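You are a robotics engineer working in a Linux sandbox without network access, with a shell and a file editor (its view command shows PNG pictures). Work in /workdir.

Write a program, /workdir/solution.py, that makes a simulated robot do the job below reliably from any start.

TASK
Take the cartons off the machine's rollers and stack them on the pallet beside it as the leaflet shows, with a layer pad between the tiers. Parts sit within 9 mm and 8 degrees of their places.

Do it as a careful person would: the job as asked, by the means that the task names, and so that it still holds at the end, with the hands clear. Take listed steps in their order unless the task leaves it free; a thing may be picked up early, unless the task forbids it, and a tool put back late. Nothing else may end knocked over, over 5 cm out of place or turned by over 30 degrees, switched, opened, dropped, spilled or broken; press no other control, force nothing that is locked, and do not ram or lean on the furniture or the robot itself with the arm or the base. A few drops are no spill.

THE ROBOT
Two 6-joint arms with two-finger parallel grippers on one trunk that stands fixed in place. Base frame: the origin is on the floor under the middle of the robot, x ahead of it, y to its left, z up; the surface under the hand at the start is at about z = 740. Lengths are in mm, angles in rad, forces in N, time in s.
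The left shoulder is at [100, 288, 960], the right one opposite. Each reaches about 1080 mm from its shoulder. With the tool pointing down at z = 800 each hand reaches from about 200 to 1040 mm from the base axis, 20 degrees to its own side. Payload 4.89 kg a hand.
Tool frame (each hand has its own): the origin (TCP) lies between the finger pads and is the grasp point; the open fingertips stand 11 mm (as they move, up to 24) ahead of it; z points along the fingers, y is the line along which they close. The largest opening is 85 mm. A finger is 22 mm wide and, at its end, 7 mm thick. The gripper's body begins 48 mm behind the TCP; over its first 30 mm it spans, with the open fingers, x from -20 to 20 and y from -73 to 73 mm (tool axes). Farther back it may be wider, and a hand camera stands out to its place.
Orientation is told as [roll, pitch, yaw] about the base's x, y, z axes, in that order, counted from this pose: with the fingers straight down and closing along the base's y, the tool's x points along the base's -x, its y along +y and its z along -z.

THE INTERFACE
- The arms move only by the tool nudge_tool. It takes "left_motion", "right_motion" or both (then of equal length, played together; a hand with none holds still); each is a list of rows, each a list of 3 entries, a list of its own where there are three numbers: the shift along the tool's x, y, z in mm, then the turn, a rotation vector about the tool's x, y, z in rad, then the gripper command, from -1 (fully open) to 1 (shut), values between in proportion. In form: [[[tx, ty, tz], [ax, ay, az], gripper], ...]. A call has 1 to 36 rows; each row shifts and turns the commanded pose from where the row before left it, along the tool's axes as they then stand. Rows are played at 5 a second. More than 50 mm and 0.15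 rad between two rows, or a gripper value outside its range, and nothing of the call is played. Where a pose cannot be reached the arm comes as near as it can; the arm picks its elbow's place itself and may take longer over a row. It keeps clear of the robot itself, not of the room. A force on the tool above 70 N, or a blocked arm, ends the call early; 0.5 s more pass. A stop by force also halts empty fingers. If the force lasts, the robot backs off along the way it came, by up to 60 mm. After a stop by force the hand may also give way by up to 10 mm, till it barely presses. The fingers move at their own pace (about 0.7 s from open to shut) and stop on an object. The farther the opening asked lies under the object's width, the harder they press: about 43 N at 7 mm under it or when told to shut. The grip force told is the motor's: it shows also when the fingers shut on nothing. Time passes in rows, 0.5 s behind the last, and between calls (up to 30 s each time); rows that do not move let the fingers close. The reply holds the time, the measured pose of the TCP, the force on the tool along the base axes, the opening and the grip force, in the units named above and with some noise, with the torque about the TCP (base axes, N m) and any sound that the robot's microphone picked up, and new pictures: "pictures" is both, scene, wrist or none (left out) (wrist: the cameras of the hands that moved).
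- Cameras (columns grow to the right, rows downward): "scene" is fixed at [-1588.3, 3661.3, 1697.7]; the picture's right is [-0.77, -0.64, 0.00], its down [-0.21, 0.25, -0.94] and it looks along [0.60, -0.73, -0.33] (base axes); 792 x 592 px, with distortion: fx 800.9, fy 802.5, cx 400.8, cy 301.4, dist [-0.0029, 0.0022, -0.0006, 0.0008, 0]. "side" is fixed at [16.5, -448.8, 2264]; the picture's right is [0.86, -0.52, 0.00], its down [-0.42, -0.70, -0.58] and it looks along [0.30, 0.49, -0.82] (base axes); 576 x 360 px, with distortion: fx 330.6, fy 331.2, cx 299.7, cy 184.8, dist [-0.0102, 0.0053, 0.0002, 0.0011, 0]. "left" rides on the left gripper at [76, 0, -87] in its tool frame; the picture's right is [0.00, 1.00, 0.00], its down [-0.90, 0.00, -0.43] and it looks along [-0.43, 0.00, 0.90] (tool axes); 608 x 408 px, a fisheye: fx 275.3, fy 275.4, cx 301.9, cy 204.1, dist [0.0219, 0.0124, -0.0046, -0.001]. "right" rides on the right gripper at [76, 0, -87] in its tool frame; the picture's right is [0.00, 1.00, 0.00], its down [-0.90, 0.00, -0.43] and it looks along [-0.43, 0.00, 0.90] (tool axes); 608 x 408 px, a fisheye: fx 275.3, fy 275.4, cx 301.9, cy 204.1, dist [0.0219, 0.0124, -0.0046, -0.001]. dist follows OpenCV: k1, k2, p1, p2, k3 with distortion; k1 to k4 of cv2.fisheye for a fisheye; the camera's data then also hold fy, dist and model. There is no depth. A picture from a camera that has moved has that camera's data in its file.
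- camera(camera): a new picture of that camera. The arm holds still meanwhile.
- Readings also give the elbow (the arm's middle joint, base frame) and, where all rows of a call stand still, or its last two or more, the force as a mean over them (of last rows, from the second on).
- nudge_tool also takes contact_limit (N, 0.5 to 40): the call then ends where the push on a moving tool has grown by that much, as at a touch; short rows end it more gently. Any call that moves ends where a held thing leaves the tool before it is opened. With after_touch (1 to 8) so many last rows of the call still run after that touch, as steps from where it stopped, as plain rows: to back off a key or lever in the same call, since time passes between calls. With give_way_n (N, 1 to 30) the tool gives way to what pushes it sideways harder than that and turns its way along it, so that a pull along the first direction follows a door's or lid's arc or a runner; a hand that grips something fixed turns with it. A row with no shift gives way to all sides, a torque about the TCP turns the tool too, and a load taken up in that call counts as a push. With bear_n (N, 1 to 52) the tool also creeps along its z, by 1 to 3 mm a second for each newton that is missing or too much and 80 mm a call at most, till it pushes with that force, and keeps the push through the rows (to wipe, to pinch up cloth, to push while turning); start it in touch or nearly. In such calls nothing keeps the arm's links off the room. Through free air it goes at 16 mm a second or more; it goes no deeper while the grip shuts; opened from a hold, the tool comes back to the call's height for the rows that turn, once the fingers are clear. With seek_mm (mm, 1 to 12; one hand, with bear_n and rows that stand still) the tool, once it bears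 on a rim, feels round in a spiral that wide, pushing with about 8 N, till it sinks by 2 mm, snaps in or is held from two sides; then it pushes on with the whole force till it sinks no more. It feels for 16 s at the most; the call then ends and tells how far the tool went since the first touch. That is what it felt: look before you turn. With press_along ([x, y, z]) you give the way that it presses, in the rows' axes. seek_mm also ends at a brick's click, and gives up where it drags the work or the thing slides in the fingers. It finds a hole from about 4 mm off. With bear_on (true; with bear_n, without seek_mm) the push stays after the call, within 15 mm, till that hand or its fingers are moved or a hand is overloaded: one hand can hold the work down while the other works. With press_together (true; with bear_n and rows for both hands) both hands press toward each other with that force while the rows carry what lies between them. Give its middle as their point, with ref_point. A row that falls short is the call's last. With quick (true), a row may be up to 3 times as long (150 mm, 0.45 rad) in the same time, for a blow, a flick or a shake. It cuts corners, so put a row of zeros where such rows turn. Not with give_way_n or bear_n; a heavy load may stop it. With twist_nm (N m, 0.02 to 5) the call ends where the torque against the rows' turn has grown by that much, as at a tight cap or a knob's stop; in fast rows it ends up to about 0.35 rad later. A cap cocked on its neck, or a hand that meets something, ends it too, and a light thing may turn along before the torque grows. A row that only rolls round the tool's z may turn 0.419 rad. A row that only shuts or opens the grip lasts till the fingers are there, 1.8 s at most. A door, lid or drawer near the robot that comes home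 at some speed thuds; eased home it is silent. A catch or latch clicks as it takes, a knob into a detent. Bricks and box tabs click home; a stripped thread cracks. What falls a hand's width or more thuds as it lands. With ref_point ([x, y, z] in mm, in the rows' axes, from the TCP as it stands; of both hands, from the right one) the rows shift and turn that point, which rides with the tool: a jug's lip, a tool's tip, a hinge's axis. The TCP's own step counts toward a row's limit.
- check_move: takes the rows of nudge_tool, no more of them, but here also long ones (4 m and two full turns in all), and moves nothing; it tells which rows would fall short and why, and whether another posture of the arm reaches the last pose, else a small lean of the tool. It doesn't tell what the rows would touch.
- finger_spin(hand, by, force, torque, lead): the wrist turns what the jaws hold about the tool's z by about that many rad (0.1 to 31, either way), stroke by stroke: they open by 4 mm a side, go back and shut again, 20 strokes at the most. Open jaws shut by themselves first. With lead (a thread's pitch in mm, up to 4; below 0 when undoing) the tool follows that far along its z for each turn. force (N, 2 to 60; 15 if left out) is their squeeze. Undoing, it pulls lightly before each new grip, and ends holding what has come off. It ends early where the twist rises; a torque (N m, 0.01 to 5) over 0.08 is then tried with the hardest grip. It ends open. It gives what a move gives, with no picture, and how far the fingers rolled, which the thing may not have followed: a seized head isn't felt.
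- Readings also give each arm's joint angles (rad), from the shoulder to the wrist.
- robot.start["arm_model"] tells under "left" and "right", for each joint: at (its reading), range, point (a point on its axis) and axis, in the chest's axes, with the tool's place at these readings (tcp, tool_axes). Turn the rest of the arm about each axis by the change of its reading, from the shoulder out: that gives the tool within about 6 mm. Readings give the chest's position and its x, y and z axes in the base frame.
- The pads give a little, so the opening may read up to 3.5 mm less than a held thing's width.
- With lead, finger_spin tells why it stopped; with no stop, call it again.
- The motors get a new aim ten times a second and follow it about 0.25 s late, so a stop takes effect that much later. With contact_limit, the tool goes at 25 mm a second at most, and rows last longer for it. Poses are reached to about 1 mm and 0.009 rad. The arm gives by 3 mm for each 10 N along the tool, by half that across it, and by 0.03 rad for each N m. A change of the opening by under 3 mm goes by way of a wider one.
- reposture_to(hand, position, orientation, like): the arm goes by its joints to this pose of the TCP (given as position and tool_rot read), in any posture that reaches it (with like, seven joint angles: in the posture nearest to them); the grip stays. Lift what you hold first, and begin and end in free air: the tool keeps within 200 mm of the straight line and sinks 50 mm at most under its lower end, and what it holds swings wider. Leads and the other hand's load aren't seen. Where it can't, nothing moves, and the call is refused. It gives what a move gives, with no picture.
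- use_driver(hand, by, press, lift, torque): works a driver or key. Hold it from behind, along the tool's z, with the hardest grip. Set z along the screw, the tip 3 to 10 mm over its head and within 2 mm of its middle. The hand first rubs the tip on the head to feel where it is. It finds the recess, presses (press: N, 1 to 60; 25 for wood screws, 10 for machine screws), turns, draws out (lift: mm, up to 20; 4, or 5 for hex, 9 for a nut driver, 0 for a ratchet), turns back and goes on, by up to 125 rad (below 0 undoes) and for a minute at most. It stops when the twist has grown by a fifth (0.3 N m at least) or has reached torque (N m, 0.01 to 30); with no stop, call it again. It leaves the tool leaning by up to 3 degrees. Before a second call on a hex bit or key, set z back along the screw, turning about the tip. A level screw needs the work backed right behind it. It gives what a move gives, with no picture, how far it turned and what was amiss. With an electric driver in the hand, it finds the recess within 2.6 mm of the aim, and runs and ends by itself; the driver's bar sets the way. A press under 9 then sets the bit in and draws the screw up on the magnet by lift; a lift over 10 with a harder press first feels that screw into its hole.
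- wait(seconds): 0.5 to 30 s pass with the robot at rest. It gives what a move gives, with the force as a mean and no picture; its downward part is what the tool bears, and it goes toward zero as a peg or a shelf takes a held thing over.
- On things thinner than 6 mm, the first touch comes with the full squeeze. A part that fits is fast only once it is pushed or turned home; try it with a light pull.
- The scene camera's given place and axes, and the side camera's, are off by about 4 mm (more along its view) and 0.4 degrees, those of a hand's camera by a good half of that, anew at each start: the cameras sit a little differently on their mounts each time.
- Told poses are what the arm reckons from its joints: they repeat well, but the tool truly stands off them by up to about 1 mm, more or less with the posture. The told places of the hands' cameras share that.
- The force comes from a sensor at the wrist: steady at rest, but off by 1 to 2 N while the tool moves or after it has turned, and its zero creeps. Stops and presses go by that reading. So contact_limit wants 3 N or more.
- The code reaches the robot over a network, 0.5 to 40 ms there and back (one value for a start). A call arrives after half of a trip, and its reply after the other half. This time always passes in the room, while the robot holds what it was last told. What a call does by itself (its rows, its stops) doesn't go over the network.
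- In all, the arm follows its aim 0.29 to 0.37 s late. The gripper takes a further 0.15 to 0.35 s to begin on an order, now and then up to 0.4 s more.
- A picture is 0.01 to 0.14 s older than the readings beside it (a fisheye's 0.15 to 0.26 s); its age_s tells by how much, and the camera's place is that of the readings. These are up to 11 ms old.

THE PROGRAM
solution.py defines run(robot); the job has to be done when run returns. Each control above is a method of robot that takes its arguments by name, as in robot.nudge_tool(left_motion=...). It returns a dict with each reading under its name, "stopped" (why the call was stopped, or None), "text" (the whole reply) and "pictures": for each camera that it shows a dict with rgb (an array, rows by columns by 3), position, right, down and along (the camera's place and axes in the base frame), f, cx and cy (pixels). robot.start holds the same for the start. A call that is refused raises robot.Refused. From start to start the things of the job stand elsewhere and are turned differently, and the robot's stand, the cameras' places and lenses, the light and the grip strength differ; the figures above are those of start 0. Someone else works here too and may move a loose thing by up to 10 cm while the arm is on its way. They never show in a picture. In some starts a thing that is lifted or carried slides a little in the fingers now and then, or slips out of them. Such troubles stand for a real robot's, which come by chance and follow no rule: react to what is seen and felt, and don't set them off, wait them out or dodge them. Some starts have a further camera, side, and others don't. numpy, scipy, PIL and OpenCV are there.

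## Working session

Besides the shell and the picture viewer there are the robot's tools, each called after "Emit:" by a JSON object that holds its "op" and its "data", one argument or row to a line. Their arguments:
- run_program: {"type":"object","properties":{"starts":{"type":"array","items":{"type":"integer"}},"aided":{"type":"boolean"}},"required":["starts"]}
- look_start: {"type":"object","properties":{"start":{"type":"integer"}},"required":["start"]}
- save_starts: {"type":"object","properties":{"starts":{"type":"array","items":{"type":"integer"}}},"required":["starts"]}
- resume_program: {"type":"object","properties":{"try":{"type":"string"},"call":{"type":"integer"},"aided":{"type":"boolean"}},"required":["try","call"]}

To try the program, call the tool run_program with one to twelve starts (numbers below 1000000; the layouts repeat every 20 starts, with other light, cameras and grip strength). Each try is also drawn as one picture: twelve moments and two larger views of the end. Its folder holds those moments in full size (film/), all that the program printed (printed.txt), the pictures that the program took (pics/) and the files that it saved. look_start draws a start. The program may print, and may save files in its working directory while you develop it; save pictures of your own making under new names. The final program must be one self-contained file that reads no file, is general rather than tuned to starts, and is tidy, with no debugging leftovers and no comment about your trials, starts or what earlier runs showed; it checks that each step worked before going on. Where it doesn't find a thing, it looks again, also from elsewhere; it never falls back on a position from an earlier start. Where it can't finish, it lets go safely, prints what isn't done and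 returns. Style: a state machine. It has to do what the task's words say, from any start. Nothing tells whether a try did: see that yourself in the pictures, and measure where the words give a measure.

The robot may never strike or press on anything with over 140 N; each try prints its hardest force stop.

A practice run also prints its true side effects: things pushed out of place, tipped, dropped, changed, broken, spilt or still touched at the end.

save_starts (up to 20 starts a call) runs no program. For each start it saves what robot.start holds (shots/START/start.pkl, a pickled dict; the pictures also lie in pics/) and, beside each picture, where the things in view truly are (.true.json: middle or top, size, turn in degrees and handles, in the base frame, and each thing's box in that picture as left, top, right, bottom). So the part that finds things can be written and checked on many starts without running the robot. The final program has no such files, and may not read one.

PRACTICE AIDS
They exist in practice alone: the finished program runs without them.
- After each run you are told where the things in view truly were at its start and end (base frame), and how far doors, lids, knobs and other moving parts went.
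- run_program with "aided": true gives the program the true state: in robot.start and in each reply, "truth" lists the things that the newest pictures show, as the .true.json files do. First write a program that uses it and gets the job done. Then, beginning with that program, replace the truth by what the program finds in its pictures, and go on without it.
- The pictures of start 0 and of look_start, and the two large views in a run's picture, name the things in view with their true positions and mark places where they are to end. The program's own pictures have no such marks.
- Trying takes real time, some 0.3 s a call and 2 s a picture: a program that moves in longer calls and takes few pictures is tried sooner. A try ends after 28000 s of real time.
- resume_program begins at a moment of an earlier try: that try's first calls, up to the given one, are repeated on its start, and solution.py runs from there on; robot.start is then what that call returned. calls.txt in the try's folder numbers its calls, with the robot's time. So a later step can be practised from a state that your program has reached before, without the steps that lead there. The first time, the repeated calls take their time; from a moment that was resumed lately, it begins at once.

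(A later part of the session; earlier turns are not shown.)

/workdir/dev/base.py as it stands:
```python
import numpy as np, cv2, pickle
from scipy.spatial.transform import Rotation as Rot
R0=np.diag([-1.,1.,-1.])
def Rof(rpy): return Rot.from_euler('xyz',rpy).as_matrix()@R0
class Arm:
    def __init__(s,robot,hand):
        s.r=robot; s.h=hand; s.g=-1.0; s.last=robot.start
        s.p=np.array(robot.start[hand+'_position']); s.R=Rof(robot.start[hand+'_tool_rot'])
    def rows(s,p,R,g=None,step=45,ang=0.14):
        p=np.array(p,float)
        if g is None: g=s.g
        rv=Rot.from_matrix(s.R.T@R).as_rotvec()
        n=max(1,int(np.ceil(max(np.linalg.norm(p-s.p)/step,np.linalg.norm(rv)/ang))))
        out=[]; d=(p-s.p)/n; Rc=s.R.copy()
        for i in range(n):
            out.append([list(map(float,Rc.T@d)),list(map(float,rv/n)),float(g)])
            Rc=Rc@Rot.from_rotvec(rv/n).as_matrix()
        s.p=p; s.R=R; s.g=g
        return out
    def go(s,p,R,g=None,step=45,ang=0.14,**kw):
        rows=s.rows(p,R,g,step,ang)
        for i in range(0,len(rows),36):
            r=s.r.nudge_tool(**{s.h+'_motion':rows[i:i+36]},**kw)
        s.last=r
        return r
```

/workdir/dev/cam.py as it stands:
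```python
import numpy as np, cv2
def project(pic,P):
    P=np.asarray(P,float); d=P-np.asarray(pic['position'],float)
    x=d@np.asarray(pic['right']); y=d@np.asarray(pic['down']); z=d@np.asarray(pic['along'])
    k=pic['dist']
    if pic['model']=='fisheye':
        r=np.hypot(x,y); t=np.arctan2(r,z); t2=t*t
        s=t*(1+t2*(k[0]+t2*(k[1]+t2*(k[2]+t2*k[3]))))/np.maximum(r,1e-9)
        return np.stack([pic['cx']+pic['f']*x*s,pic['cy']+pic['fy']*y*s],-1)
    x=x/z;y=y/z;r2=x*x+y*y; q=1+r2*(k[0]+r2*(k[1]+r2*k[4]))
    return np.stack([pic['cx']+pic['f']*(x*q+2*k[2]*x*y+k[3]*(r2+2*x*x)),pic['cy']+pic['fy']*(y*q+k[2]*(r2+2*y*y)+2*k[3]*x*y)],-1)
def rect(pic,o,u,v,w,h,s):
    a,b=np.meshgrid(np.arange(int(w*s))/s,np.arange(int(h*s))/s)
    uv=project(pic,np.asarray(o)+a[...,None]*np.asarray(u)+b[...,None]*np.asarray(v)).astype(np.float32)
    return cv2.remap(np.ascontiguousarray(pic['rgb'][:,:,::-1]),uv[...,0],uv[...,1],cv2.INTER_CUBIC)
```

Emit:
{"op": "run_program", "data": {
  "starts": [5,18],
  "aided": true
}}

```text
start 5: the program ran to its end; ended at 16 s after 19 calls; force stops 0; side effects: none; picture: runs/004_start5/film.png
truly, at the start (base frame, mm): small brown carton middle [497.0, 82.0, 816.0], turned 0.0 degrees; small brown carton middle [733.0, 82.0, 816.0], turned 1.0 degrees; small brown carton middle [615.0, 334.0, 816.0], turned 1.0 degrees; small brown carton middle [497.0, 250.0, 816.0], turned 1.0 degrees; layer pad middle [530.0, -368.0, 751.0], turned 9.0 degrees; small brown carton middle [733.0, 334.0, 816.0], turned 1.0 degrees; small brown carton middle [615.0, 250.0, 816.0], turned 1.0 degrees; small brown carton middle [497.0, 166.0, 816.0], turned 1.0 degrees; small brown carton middle [615.0, 166.0, 816.0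], turned 0.0 degrees; layer pad middle [741.0, -355.0, 751.0], turned 85.0 degrees; small white carton middle [497.0, 334.0, 812.0], turned 1.0 degrees; small white carton middle [615.0, 82.0, 812.0], turned 1.0 degrees; small white carton middle [733.0, 250.0, 812.0], turned 0.0 degrees; small white carton middle [733.0, 166.0, 812.0], turned -1.0 degrees; small pallet middle [635.0, -132.0, 759.0], turned -90.0 degrees
truly, at the end (base frame, mm): small brown carton middle [497.0, 82.0, 816.0], turned 0.0 degrees; small brown carton middle [733.0, 82.0, 816.0], turned 1.0 degrees; small brown carton middle [615.0, 334.0, 816.0], turned 1.0 degrees; small brown carton middle [497.0, 250.0, 816.0], turned 1.0 degrees; layer pad middle [530.0, -368.0, 751.0], turned 9.0 degrees; small brown carton middle [733.0, 334.0, 816.0], turned 1.0 degrees; small brown carton middle [615.0, 250.0, 816.0], turned 1.0 degrees; small brown carton middle [497.0, 166.0, 816.0], turned 1.0 degrees; small brown carton middle [615.0, 166.0, 816.0], turned 0.0 degrees; layer pad middle [741.0, -355.0, 751.0], turned 85.0 degrees; small white carton middle [497.0, 334.0, 812.0], turned 1.0 degrees; small white carton middle [615.0, 82.0, 812.0], turned 1.0 degrees; small white carton middle [733.0, 250.0, 812.0], turned 0.0 degrees; small white carton middle [733.0, 166.0, 812.0], turned -1.0 degrees; leaflet middle [957.0, -433.0, 873.0], turned -91.0 degrees; small pallet middle [635.0, -132.0, 759.0], turned -90.0 degrees

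start 18: the program ran to its end; ended at 16 s after 19 calls; force stops 0; side effects: none; picture: runs/004_start18/film.png
truly, at the start (base frame, mm): small brown carton middle [447.0, 132.0, 816.0], turned 0.0 degrees; small brown carton middle [683.0, 132.0, 816.0], turned 1.0 degrees; small brown carton middle [565.0, 384.0, 816.0], turned 1.0 degrees; small brown carton middle [447.0, 300.0, 816.0], turned 1.0 degrees; layer pad middle [482.0, -313.0, 751.0], turned -96.0 degrees; small brown carton middle [683.0, 384.0, 816.0], turned 1.0 degrees; small brown carton middle [565.0, 300.0, 816.0], turned 1.0 degrees; small brown carton middle [447.0, 216.0, 816.0], turned 1.0 degrees; small brown carton middle [565.0, 216.0, 816.0], turned 0.0 degrees; layer pad middle [709.0, -366.0, 751.0], turned -99.0 degrees; small white carton middle [447.0, 384.0, 812.0], turned 1.0 degrees; small white carton middle [565.0, 132.0, 812.0], turned 1.0 degrees; small white carton middle [683.0, 300.0, 812.0], turned 0.0 degrees; small white carton middle [683.0, 216.0, 812.0], turned -1.0 degrees; small pallet middle [585.0, -82.0, 759.0], turned -90.0 degrees; leaflet middle [937.0, -225.0, 873.0], turned -95.0 degrees
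truly, at the end (base frame, mm): small brown carton middle [447.0, 132.0, 816.0], turned 0.0 degrees; small brown carton middle [683.0, 132.0, 816.0], turned 1.0 degrees; small brown carton middle [565.0, 384.0, 816.0], turned 1.0 degrees; small brown carton middle [447.0, 300.0, 816.0], turned 1.0 degrees; layer pad middle [482.0, -313.0, 751.0], turned -96.0 degrees; small brown carton middle [683.0, 384.0, 816.0], turned 1.0 degrees; small brown carton middle [565.0, 300.0, 816.0], turned 1.0 degrees; small brown carton middle [447.0, 216.0, 816.0], turned 1.0 degrees; small brown carton middle [565.0, 216.0, 816.0], turned 0.0 degrees; layer pad middle [709.0, -366.0, 751.0], turned -99.0 degrees; small white carton middle [447.0, 384.0, 812.0], turned 1.0 degrees; small white carton middle [565.0, 132.0, 812.0], turned 1.0 degrees; small white carton middle [683.0, 300.0, 812.0], turned 0.0 degrees; small white carton middle [683.0, 216.0, 812.0], turned -1.0 degrees; leaflet middle [937.0, -225.0, 873.0], turned -95.0 degrees; small pallet middle [585.0, -82.0, 759.0], turned -90.0 degrees
```

```bash
cd /workdir; python3 - <<'E'
import sys; sys.path.insert(0,'dev')
from cam import *
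import pickle
for s in (5,18):
    pics,o,up,lf=pickle.load(open(f'runs/004_start{s}/pics.pkl','rb'))
    top=[rect(p,o+up*285+lf*(y+60),-lf,-up,120,150,4) for p,y in zip(pics[1:5],(152,52,-52,-152))]
    bot=[rect(p,o+up*145+lf*(y+60),-lf,-up,120,150,4) for p,y in zip(pics[5:],(-152,-52,52,152))][::-1]
    im=np.vstack([np.hstack(top),np.hstack(bot)])
    cv2.imwrite(f'leaf{s}.png',np.clip(im*(235/np.percentile(im,97)),0,255).astype(np.uint8))
E
```

```text
(no output)
```

View /workdir/leaf5.png

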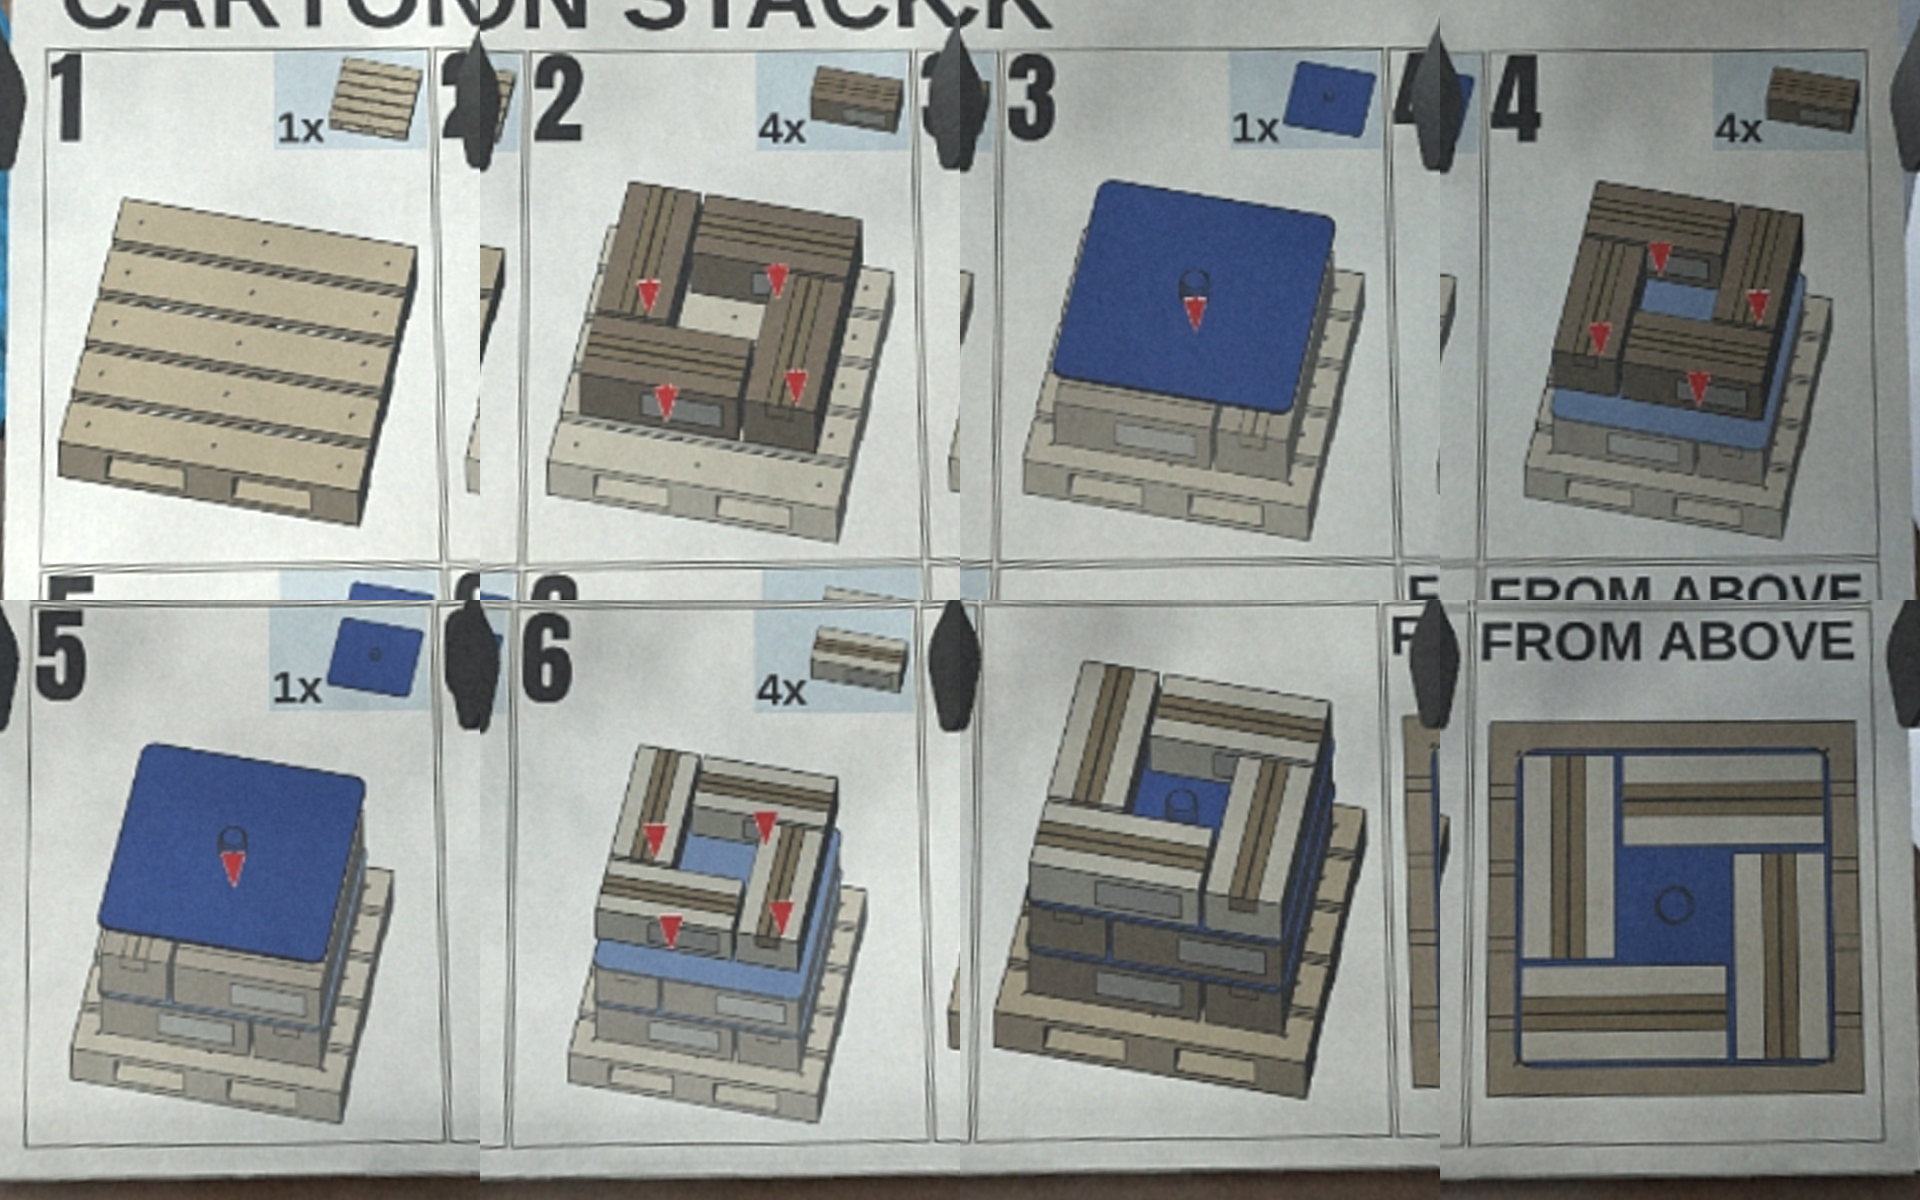

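View /workdir/leaf18.png

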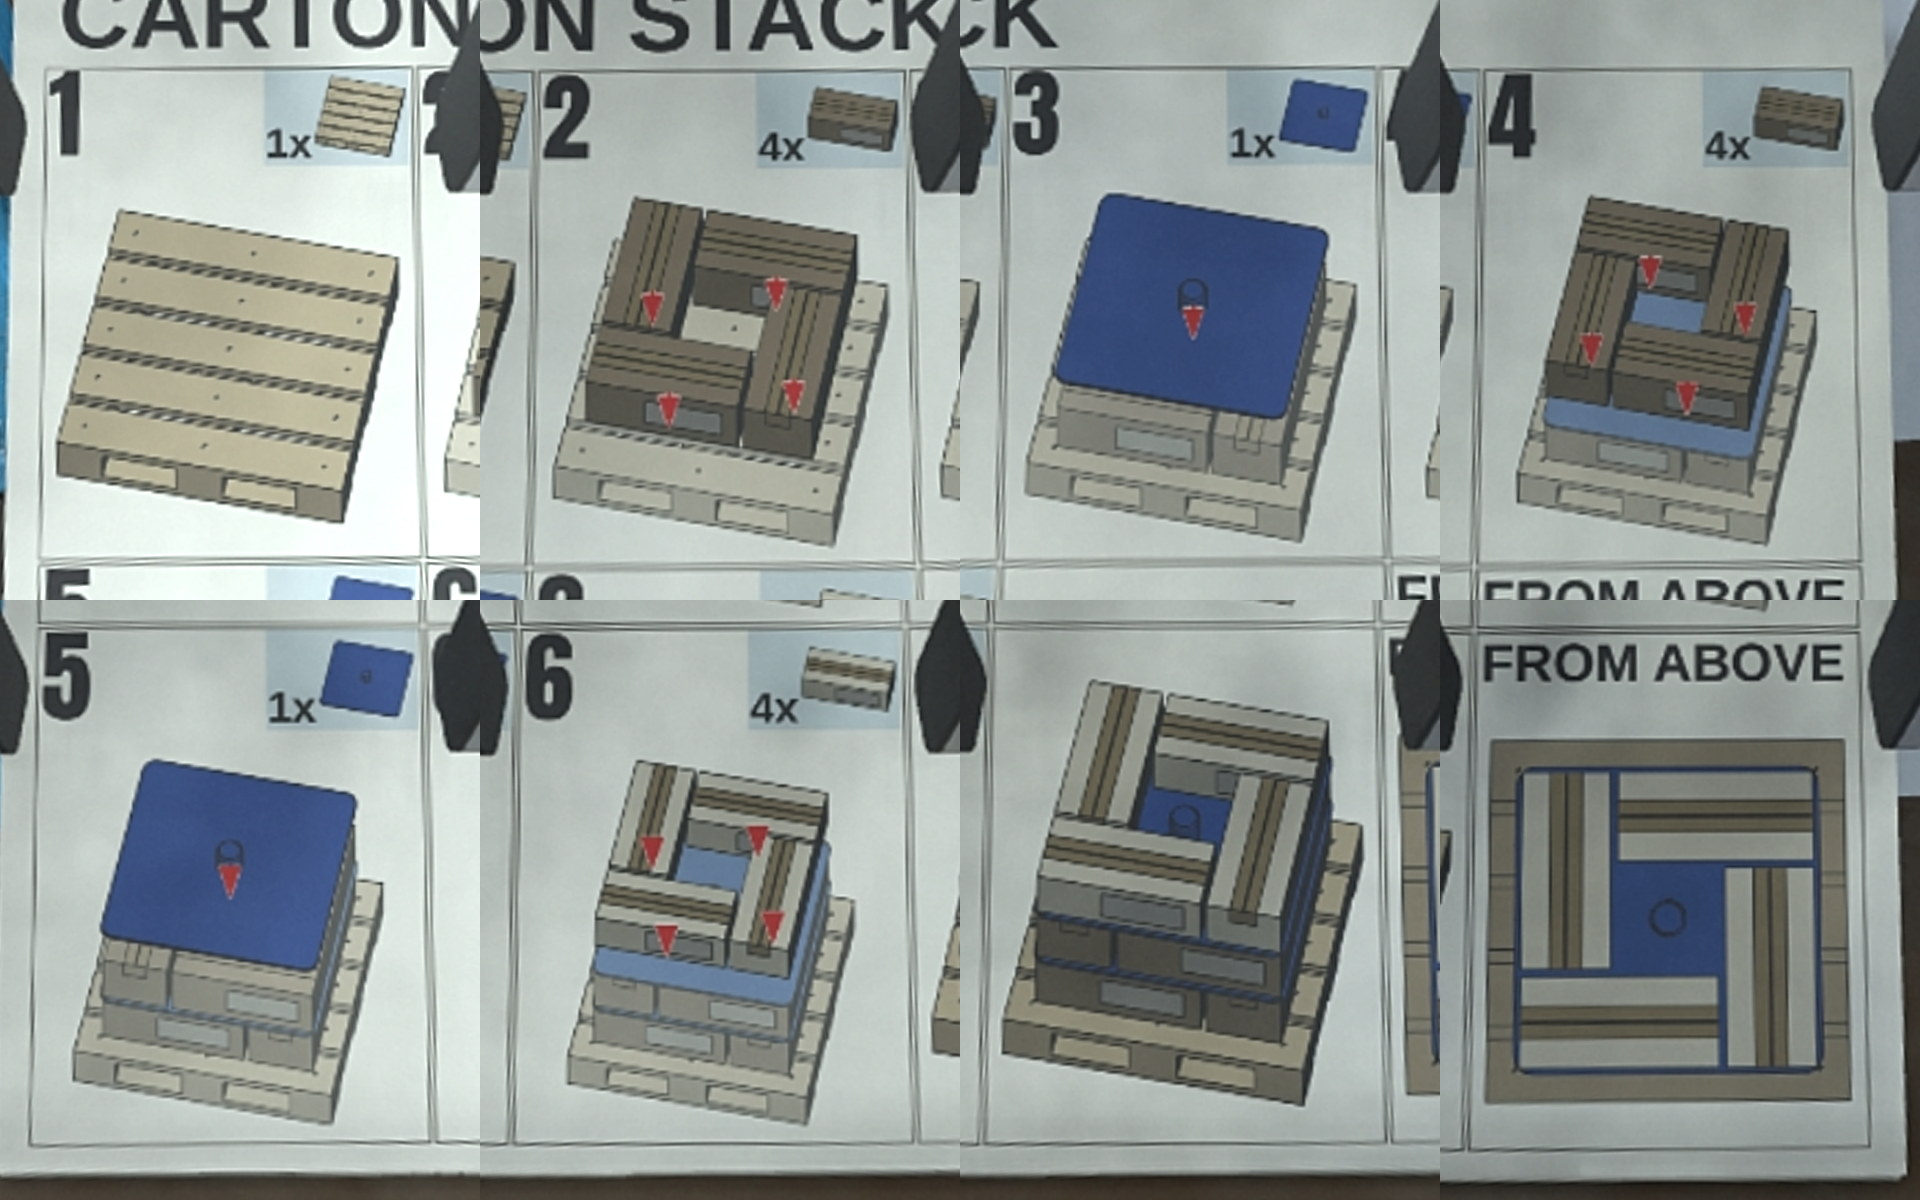

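```bash
cd /workdir
cat dev/base.py > solution.py; cat >> solution.py <<'E'
def show(r,h='left'):
    print({k:v for k,v in r.items() if k.startswith(h) or k not in ('pictures','truth','text') and not k.startswith('left') and not k.startswith('right') and not k.startswith('chest')})
def run(robot):
    a=Arm(robot,'left'); b=Arm(robot,'right')
    b.go([450,-520,1050],R0)
    p,R=a.p.copy(),a.R.copy()
    for tgt in ([792,-159,970],[760,-130,970],[700,-100,970]):
        r=robot.check_move(left_motion=a.rows(tgt,R0,step=2000,ang=3)); a.p,a.R=p,R
        print(r)
    pics=[]
    def snap(c='left'):
        r=robot.camera(camera=c); pics.append((r['pictures'][c],r['truth'],{k:v for k,v in r.items() if k not in('pictures','truth')})); return r
    r=a.go([597-14,82,905],R0,g=1-70/42.5); show(r); snap()
    r=a.go([597-14,82,835],R0,contact_limit=8); show(r); snap()
    r=a.go([597-14,82,835],R0,g=1); show(r); snap()
    r=robot.wait(seconds=0.5); show(r)
    r=a.go([597-14,82,905],R0); show(r); snap()
    r=robot.wait(seconds=0.5); show(r)
    r=a.go([762-14,-75,880],R0); show(r); r=snap(); print(r['truth'][0])
    r=a.go([762-14,-75,810],R0,contact_limit=5); show(r); print(r['text']); snap()
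    a.p=np.array(r['left_position'])
    r=a.go(a.p,R0,g=1-64/42.5); show(r); snap()
    r=a.go(a.p+[0,0,70],R0); show(r); snap()
    r=a.go(a.p+[-30,-50,100],R0,g=-1); show(r); snap()
    a.go([600,250,1050],R0); snap()
    r=b.go([650,-427,850],R0,g=1-50/42.5); show(r,'right'); snap('right')
    r=b.go([650,-427,771],R0,contact_limit=6); show(r,'right'); snap('right')
    r=b.go(b.p,R0,g=1); show(r,'right'); snap('right')
    r=b.go(b.p+[0,0,60],R0); show(r,'right'); snap('right')
    r=b.go(b.p+[0,0,-70],R0,contact_limit=5); show(r,'right'); snap('right')
    b.p=np.array(r['right_position'])
    r=b.go(b.p,R0,g=1-50/42.5); show(r,'right')
    r=b.go(b.p+[0,0,60],R0); show(r,'right')
    r=b.go(b.p+[50,0,0],R0,g=1); show(r,'right')
    r=b.go(b.p+[0,0,-70],R0,contact_limit=5); show(r,'right')
    b.p=np.array(r['right_position'])
    r=b.go(b.p+[0,0,100],R0); show(r,'right')
    pickle.dump(pics,open('pics.pkl','wb'))
E
```

```text
(no output)
```

Emit:
{"op": "run_program", "data": {
  "starts": [4],
  "aided": true
}}

```text
start 4: the program ran to its end; ended at 45 s after 41 calls; force stops 0; side effects: none; picture: runs/005_start4/film.png
truly, at the start (base frame, mm): small brown carton middle [597.0, 82.0, 816.0], turned 0.0 degrees; small brown carton middle [833.0, 82.0, 816.0], turned 1.0 degrees; small brown carton middle [715.0, 334.0, 816.0], turned 1.0 degrees; small brown carton middle [597.0, 250.0, 816.0], turned 1.0 degrees; layer pad middle [650.0, -427.0, 751.0], turned -92.0 degrees; small brown carton middle [833.0, 334.0, 816.0], turned 1.0 degrees; small brown carton middle [715.0, 250.0, 816.0], turned 1.0 degrees; small brown carton middle [597.0, 166.0, 816.0], turned 1.0 degrees; small brown carton middle [715.0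, 166.0, 816.0], turned 0.0 degrees; layer pad middle [868.0, -377.0, 751.0], turned 90.0 degrees; small white carton middle [597.0, 334.0, 812.0], turned 1.0 degrees; small white carton middle [715.0, 82.0, 812.0], turned 1.0 degrees; small white carton middle [833.0, 250.0, 812.0], turned 0.0 degrees; small white carton middle [833.0, 166.0, 812.0], turned -1.0 degrees; small pallet middle [735.0, -132.0, 759.0], turned -90.0 degrees
truly, at the end (base frame, mm): small brown carton middle [762.0, -76.0, 802.0], turned 0.0 degrees; small brown carton middle [833.0, 82.0, 816.0], turned 1.0 degrees; small brown carton middle [715.0, 334.0, 816.0], turned 1.0 degrees; small brown carton middle [597.0, 250.0, 816.0], turned 1.0 degrees; layer pad middle [651.0, -427.0, 751.0], turned -92.0 degrees; small brown carton middle [833.0, 334.0, 816.0], turned 1.0 degrees; small brown carton middle [715.0, 250.0, 816.0], turned 1.0 degrees; small brown carton middle [597.0, 166.0, 816.0], turned 1.0 degrees; small brown carton middle [715.0, 166.0, 816.0], turned 0.0 degrees; layer pad middle [868.0, -377.0, 751.0], turned 90.0 degrees; small white carton middle [597.0, 334.0, 812.0], turned 1.0 degrees; small white carton middle [715.0, 82.0, 812.0], turned 1.0 degrees; small white carton middle [833.0, 250.0, 812.0], turned 0.0 degrees; small white carton middle [833.0, 166.0, 812.0], turned -1.0 degrees; small pallet middle [735.0, -132.0, 759.0], turned -90.0 degrees; leaflet middle [1094.0, -386.0, 873.0], turned -93.0 degrees
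 much as was asked; the commanded pose now lies on the row's line, as far along as the tool got"}
{'stopped': None, 't': 37.8, 'right_position': [650.2, -426.5, 771.3], 'right_tool_rot': [0.0, 0.0, 0.0], 'right_force': [-0.2, -0.1, 0.4], 'right_mean force': [-0.09, -0.09, 0.34], 'right_moment': [0.02, -0.02, 0.03], 'right_opening': 49.9, 'right_grip_force': 0.0, 'right_joint angles': [-0.241, 0.567, 0.0, 1.895, 2.463, 1.571, -0.241], 'right_elbow': [283.9, -468.1, 1317.8], "right joints allow a turn about the tool's z of": [3.142, -2.793]}
{'stopped': None, 't': 38.8, 'right_position': [649.7, -426.3, 831.2], 'right_tool_rot': [0.0, -0.002, 0.0], 'right_force': [-0.1, 0.2, -0.4], 'right_moment': [-0.03, -0.01, 0.0], 'right_opening': 49.9, 'right_grip_force': 0.1, 'right_joint angles': [-0.241, 0.457, 0.0, 1.866, 2.325, 1.571, -0.239], 'right_elbow': [244.0, -458.0, 1340.9], "right joints allow a turn about the tool's z of": [3.142, -2.793]}
{'stopped': None, 't': 40.4, 'right_position': [700.1, -426.2, 831.0], 'right_tool_rot': [0.0, -0.002, 0.0], 'right_force': [-0.5, 0.0, 0.0], 'right_moment': [0.0, -0.07, 0.0], 'right_opening': 0.0, 'right_grip_force': 19.4, 'right_joint angles': [-0.222, 0.552, 0.0, 1.707, 2.26, 1.571, -0.222], 'right_elbow': [278.8, -462.1, 1322.1], "right joints allow a turn about the tool's z of": [3.142, -2.793]}
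{'stopped': "stopped in row 2 (right hand): the force on the tool changed by as much as was asked; the commanded pose now lies on the row's line, as far along as the tool got", 't': 43.9, 'right_position': [699.8, -426.5, 766.5], 'right_tool_rot': [0.0, -0.002, 0.0], 'right_force': [0.6, 0.0, 1.5], 'right_moment': [0.01, 0.09, 0.01], 'right_opening': 0.0, 'right_grip_force': 14.3, 'right_joint angles': [-0.222, 0.656, 0.0, 1.74, 2.398, 1.571, -0.222], 'right_elbow': [315.0, -470.1, 1296.9], "right joints allow a turn about the tool's z of": [3.142, -2.793], 'stopped in row 2 (right hand)': "the force on the tool changed by as much as was asked; the commanded pose now lies on the row's line, as far along as the tool got"}
{'stopped': None, 't': 45.1, 'right_position': [699.8, -426.6, 866.4], 'right_tool_rot': [0.0, -0.002, 0.0], 'right_force': [0.6, -0.2, -0.7], 'right_moment': [0.03, 0.09, -0.01], 'right_opening': 0.0, 'right_grip_force': 19.8, 'right_joint angles': [-0.222, 0.499, 0.0, 1.681, 2.183, 1.571, -0.222], 'right_elbow': [259.9, -458.1, 1333.1], "right joints allow a turn about the tool's z of": [3.142, -2.793]}
```

```bash
cd /workdir; sed -E "s/'(left|right)_//g; s/, 'elbow.*(z of\": \[[^]]*\])//; s/the force on the tool changed[^\"]*/TOUCH/g" runs/005_start4/printed.txt | cut -c1-520 | grep -v '^right_\|^chest' | head -50; python3 - <<'E'
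import pickle,cv2,numpy as np
pics=pickle.load(open('/workdir/runs/005_start4/pics.pkl','rb'))
ims=[np.ascontiguousarray(p[0]['rgb'][:,:,::-1]) for p in pics]
ims+= [ims[0]*0]*(-len(ims)%3)
cv2.imwrite('/workdir/v.png',np.vstack([np.hstack(ims[i*3:i*3+3]) for i in range(len(ims)//3)]))
E
```

```text
{'stopped': None, 'text': 'left hand would fall short: row 1 (row 1: joint 3 at its end (1 is at the shoulder); short by 62.0 mm and 0.0 rad; no clear posture reaches the last pose from here; it does with the tool turned by [-0.367, -0.367, 0.0] rad about the base axes)', 'left hand would fall short': 'row 1 (row 1: joint 3 at its end (1 is at the shoulder); short by 62.0 mm and 0.0 rad; no clear posture reaches the last pose from here; it does with the tool turned by [-0.367, -0.367, 0.0] rad about the base axes)'
{'stopped': None, 'text': 'every row is in reach', 'every row is in reach': '', 'truth': [{'name': 'small brown carton', 'centre': [597.0, 82.0, 816.0], 'size': [110.0, 50.0, 48.0], 'yaw': 0.0, 'tilt': 0, 'foot_top_z': [792.0, 840.0]}, {'name': 'small brown carton', 'centre': [833.0, 82.0, 816.0], 'size': [110.0, 50.0, 48.0], 'yaw': 1.0, 'tilt': 0, 'foot_top_z': [792.0, 840.0]}, {'name': 'small brown carton', 'centre': [715.0, 334.0, 816.0], 'size': [110.0, 50.0, 48.0], 'yaw': 1.0, 'tilt': 0, 'foot_top_z': [792.0, 
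{'stopped': None, 'text': 'every row is in reach', 'every row is in reach': '', 'truth': [{'name': 'small brown carton', 'centre': [597.0, 82.0, 816.0], 'size': [110.0, 50.0, 48.0], 'yaw': 0.0, 'tilt': 0, 'foot_top_z': [792.0, 840.0]}, {'name': 'small brown carton', 'centre': [833.0, 82.0, 816.0], 'size': [110.0, 50.0, 48.0], 'yaw': 1.0, 'tilt': 0, 'foot_top_z': [792.0, 840.0]}, {'name': 'small brown carton', 'centre': [715.0, 334.0, 816.0], 'size': [110.0, 50.0, 48.0], 'yaw': 1.0, 'tilt': 0, 'foot_top_z': [792.0, 
{'stopped': None, 't': 4.3, position': [582.0, 81.3, 905.1], tool_rot': [0.002, 0.0, 0.0], force': [0.5, -0.1, 0.2], moment': [0.0, 0.07, -0.01], opening': 70.4, grip_force': 0.1, joint angles': [0.36, 0.415, 0.0, 1.695, 2.112, 1.573, 0.36], elbow': [218.0, 352.8, 1348.9], "left joints allow a turn about the tool's z of": [3.316, -2.618]}
{'stopped': None, 't': 7.7, position': [582.3, 81.1, 835.4], tool_rot': [-0.002, 0.0, 0.0], force': [-0.5, 0.7, 0.0], moment': [-0.1, -0.09, 0.01], opening': 70.4, grip_force': 0.1, joint angles': [0.358, 0.513, 0.0, 1.761, 2.274, 1.571, 0.358], elbow': [253.0, 340.0, 1330.1], "left joints allow a turn about the tool's z of": [3.316, -2.618]}
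{'stopped': None, 't': 9.7, position': [582.4, 81.4, 835.5], tool_rot': [-0.002, 0.0, 0.0], force': [-0.8, 0.7, -0.9], mean force': [-0.77, 0.36, -0.14], moment': [-0.08, -0.23, 0.01], opening': 49.9, grip_force': 24.0, joint angles': [0.358, 0.511, 0.0, 1.759, 2.272, 1.569, 0.358], elbow': [252.9, 341.0, 1330.1], "left joints allow a turn about the tool's z of": [3.316, -2.618]}
{'stopped': None, 't': 10.8, position': [582.5, 81.4, 835.5], tool_rot': [-0.002, -0.002, 0.0], force': [-0.9, -0.1, -0.5], mean force': [-0.85, 0.58, -0.4], moment': [0.01, 0.01, -0.01], opening': 49.9, grip_force': 23.6, joint angles': [0.358, 0.511, 0.0, 1.761, 2.274, 1.569, 0.358], elbow': [252.9, 341.0, 1330.1]}
{'stopped': None, 't': 11.8, position': [582.2, 81.5, 904.6], tool_rot': [-0.002, 0.002, 0.0], force': [-0.2, 0.2, -2.7], moment': [-0.04, -0.01, -0.02], opening': 49.9, grip_force': 23.9, joint angles': [0.358, 0.415, 0.0, 1.696, 2.11, 1.569, 0.358], elbow': [218.0, 353.2, 1349.0], "left joints allow a turn about the tool's z of": [3.316, -2.618]}
{'stopped': None, 't': 12.8, position': [582.2, 81.4, 904.8], tool_rot': [-0.002, 0.0, 0.0], force': [-0.5, 0.1, -2.5], mean force': [-0.41, 0.06, -2.47], moment': [-0.03, -0.04, -0.02], opening': 49.9, grip_force': 23.8, joint angles': [0.358, 0.415, 0.0, 1.696, 2.112, 1.569, 0.358], elbow': [218.0, 353.2, 1349.0]}
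{'stopped': None, 't': 14.6, position': [747.6, -75.8, 879.0], tool_rot': [-0.002, 0.0, 0.0], force': [-0.4, -0.1, -2.3], moment': [-0.01, -0.04, -0.01], opening': 49.9, grip_force': 24.0, joint angles': [0.466, 0.977, 0.0, 0.789, 1.766, 1.569, 0.466], elbow': [372.1, 255.0, 1196.9], "left joints allow a turn about the tool's z of": [3.491, -2.443]}
{'name': 'small brown carton', 'centre': [762.0, -76.0, 859.0], 'size': [110.0, 50.0, 48.0], 'yaw': 0.0, 'tilt': 0, 'foot_top_z': [835.0, 883.0]}
{'stopped': "stopped in row 2 (left hand): TOUCH", 't': 17.9, position': [747.7, -75.6, 821.8], tool_rot': [-0.002, 0.0, 0.0], force': [0.1, -0.1, -2.2], moment': [0.02, 0.05, 0.01], opening': 49.9, grip_force': 23.9, joint angles': [0.464, 1.023, 0.0, 0.853, 1.876, 1.569, 0.464], elbow': [381.1, 251.0, 1180.9], "left joints allow a turn about the tool's z of": [3.491, -2.443], 'stopped in row 2 (left hand)': "TOUCH"}
t: 17.9
left_position: [747.7, -75.6, 821.8]
left_tool_rot: [-0.002, 0.0, 0.0]
left_force: [0.1, -0.1, -2.2]
left_moment: [0.02, 0.05, 0.01]
left_opening: 49.9
left_grip_force: 23.9
left_joint angles: [0.464, 1.023, 0.0, 0.853, 1.876, 1.569, 0.464]
left_elbow: [381.1, 251.0, 1180.9]
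left joints allow a turn about the tool's z of: [3.491, -2.443]
stopped in row 2 (left hand): TOUCH
{'stopped': None, 't': 19.3, position': [747.6, -75.6, 822.0], tool_rot': [-0.002, 0.0, 0.0], force': [0.0, -0.4, -0.2], mean force': [-0.06, -0.39, -0.75], moment': [0.05, 0.01, 0.0], opening': 64.3, grip_force': 0.0, joint angles': [0.464, 1.023, 0.0, 0.852, 1.876, 1.569, 0.464], elbow': [381.1, 251.0, 1180.9], "left joints allow a turn about the tool's z of": [3.491, -2.443]}
{'stopped': None, 't': 20.3, position': [747.5, -75.3, 892.0], tool_rot': [-0.002, 0.0, 0.0], force': [0.0, -0.4, -1.1], moment': [0.05, -0.01, -0.01], opening': 64.3, grip_force': 0.1, joint angles': [0.464, 0.967, 0.0, 0.775, 1.744, 1.569, 0.464], elbow': [370.0, 256.9, 1201.0], "left joints allow a turn about the tool's z of": [3.491, -2.443]}
{'stopped': None, 't': 21.7, position': [717.3, -126.0, 992.0], tool_rot': [-0.002, -0.002, 0.0], force': [-0.7, 0.1, 0.0], moment': [-0.01, -0.09, 0.0], opening': 85.1, grip_force': 0.0, joint angles': [0.536, 0.981, 0.0, 0.494, 1.477, 1.569, 0.534], elbow': [360.0, 234.1, 1196.0], "left joints allow a turn about the tool's z of": [3.491, -2.443]}
{'stopped': None, 't': 26.2, position': [649.8, -425.5, 850.2], tool_rot': [0.0, 0.004, 0.0], force': [-0.1, -0.3, 0.2], moment': [0.05, -0.05, 0.02], opening': 50.4, grip_force': 0.0, joint angles': [-0.239, 0.429, 0.0, 1.847, 2.271, 1.573, -0.239], elbow': [234.2, -455.1, 1346.2], "right joints allow a turn about the tool's z of": [3.142, -2.793]}
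{'stopped': None, 't': 29.9, position': [650.0, -426.4, 771.1], tool_rot': [0.0, 0.0, 0.0], force': [-0.2, 0.2, 0.5], moment': [0.0, -0.03, 0.0], opening': 49.9, grip_force': 0.1, joint angles': [-0.241, 0.567, 0.0, 1.895, 2.463, 1.571, -0.241], elbow': [283.8, -467.8, 1317.9], "right joints allow a turn about the tool's z of": [3.142, -2.793]}
{'stopped': None, 't': 32.0, position': [650.0, -426.4, 771.2], tool_rot': [0.0, 0.0, 0.0], force': [0.0, 0.3, 0.8], mean force': [0.0, 0.11, 0.6], moment': [-0.04, 0.01, -0.02], opening': 20.0, grip_force': 23.8, joint angles': [-0.241, 0.567, 0.0, 1.895, 2.463, 1.571, -0.241], elbow': [282.9, -467.9, 1317.9], "right joints allow a turn about the tool's z of": [3.142, -2.793]}
{'stopped': None, 't': 33.0, position': [649.2, -426.5, 831.0], tool_rot': [0.002, 0.0, 0.0], force': [-0.1, 0.0, -0.6], moment': [0.0, -0.03, -0.02], opening': 20.0, grip_force': 23.3, joint angles': [-0.241, 0.459, 0.0, 1.866, 2.323, 1.571, -0.241], elbow': [243.9, -458.1, 1341.1], "right joints allow a turn about the tool's z of": [3.142, -2.793]}
{'stopped': "stopped in row 2 (right hand): TOUCH", 't': 36.4, position': [650.2, -426.5, 771.3], tool_rot': [0.0, 0.0, 0.0], force': [-0.1, 0.3, 0.9], moment': [0.03, -0.03, 0.01], opening': 20.0, grip_force': 23.5, joint angles': [-0.241, 0.567, 0.0, 1.895, 2.463, 1.571, -0.241], elbow': [283.9, -468.1, 1317.8], "right joints allow a turn about the tool's z of": [3.142, -2.793], 'stopped in row 2 (right hand)': "TOUCH"}
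{'stopped': None, 't': 37.8, position': [650.2, -426.5, 771.3], tool_rot': [0.0, 0.0, 0.0], force': [-0.2, -0.1, 0.4], mean force': [-0.09, -0.09, 0.34], moment': [0.02, -0.02, 0.03], opening': 49.9, grip_force': 0.0, joint angles': [-0.241, 0.567, 0.0, 1.895, 2.463, 1.571, -0.241], elbow': [283.9, -468.1, 1317.8], "right joints allow a turn about the tool's z of": [3.142, -2.793]}
{'stopped': None, 't': 38.8, position': [649.7, -426.3, 831.2], tool_rot': [0.0, -0.002, 0.0], force': [-0.1, 0.2, -0.4], moment': [-0.03, -0.01, 0.0], opening': 49.9, grip_force': 0.1, joint angles': [-0.241, 0.457, 0.0, 1.866, 2.325, 1.571, -0.239], elbow': [244.0, -458.0, 1340.9], "right joints allow a turn about the tool's z of": [3.142, -2.793]}
{'stopped': None, 't': 40.4, position': [700.1, -426.2, 831.0], tool_rot': [0.0, -0.002, 0.0], force': [-0.5, 0.0, 0.0], moment': [0.0, -0.07, 0.0], opening': 0.0, grip_force': 19.4, joint angles': [-0.222, 0.552, 0.0, 1.707, 2.26, 1.571, -0.222], elbow': [278.8, -462.1, 1322.1], "right joints allow a turn about the tool's z of": [3.142, -2.793]}
{'stopped': "stopped in row 2 (right hand): TOUCH", 't': 43.9, position': [699.8, -426.5, 766.5], tool_rot': [0.0, -0.002, 0.0], force': [0.6, 0.0, 1.5], moment': [0.01, 0.09, 0.01], opening': 0.0, grip_force': 14.3, joint angles': [-0.222, 0.656, 0.0, 1.74, 2.398, 1.571, -0.222], elbow': [315.0, -470.1, 1296.9], "right joints allow a turn about the tool's z of": [3.142, -2.793], 'stopped in row 2 (right hand)': "TOUCH"}
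{'stopped': None, 't': 45.1, position': [699.8, -426.6, 866.4], tool_rot': [0.0, -0.002, 0.0], force': [0.6, -0.2, -0.7], moment': [0.03, 0.09, -0.01], opening': 0.0, grip_force': 19.8, joint angles': [-0.222, 0.499, 0.0, 1.681, 2.183, 1.571, -0.222], elbow': [259.9, -458.1, 1333.1], "right joints allow a turn about the tool's z of": [3.142, -2.793]}
```

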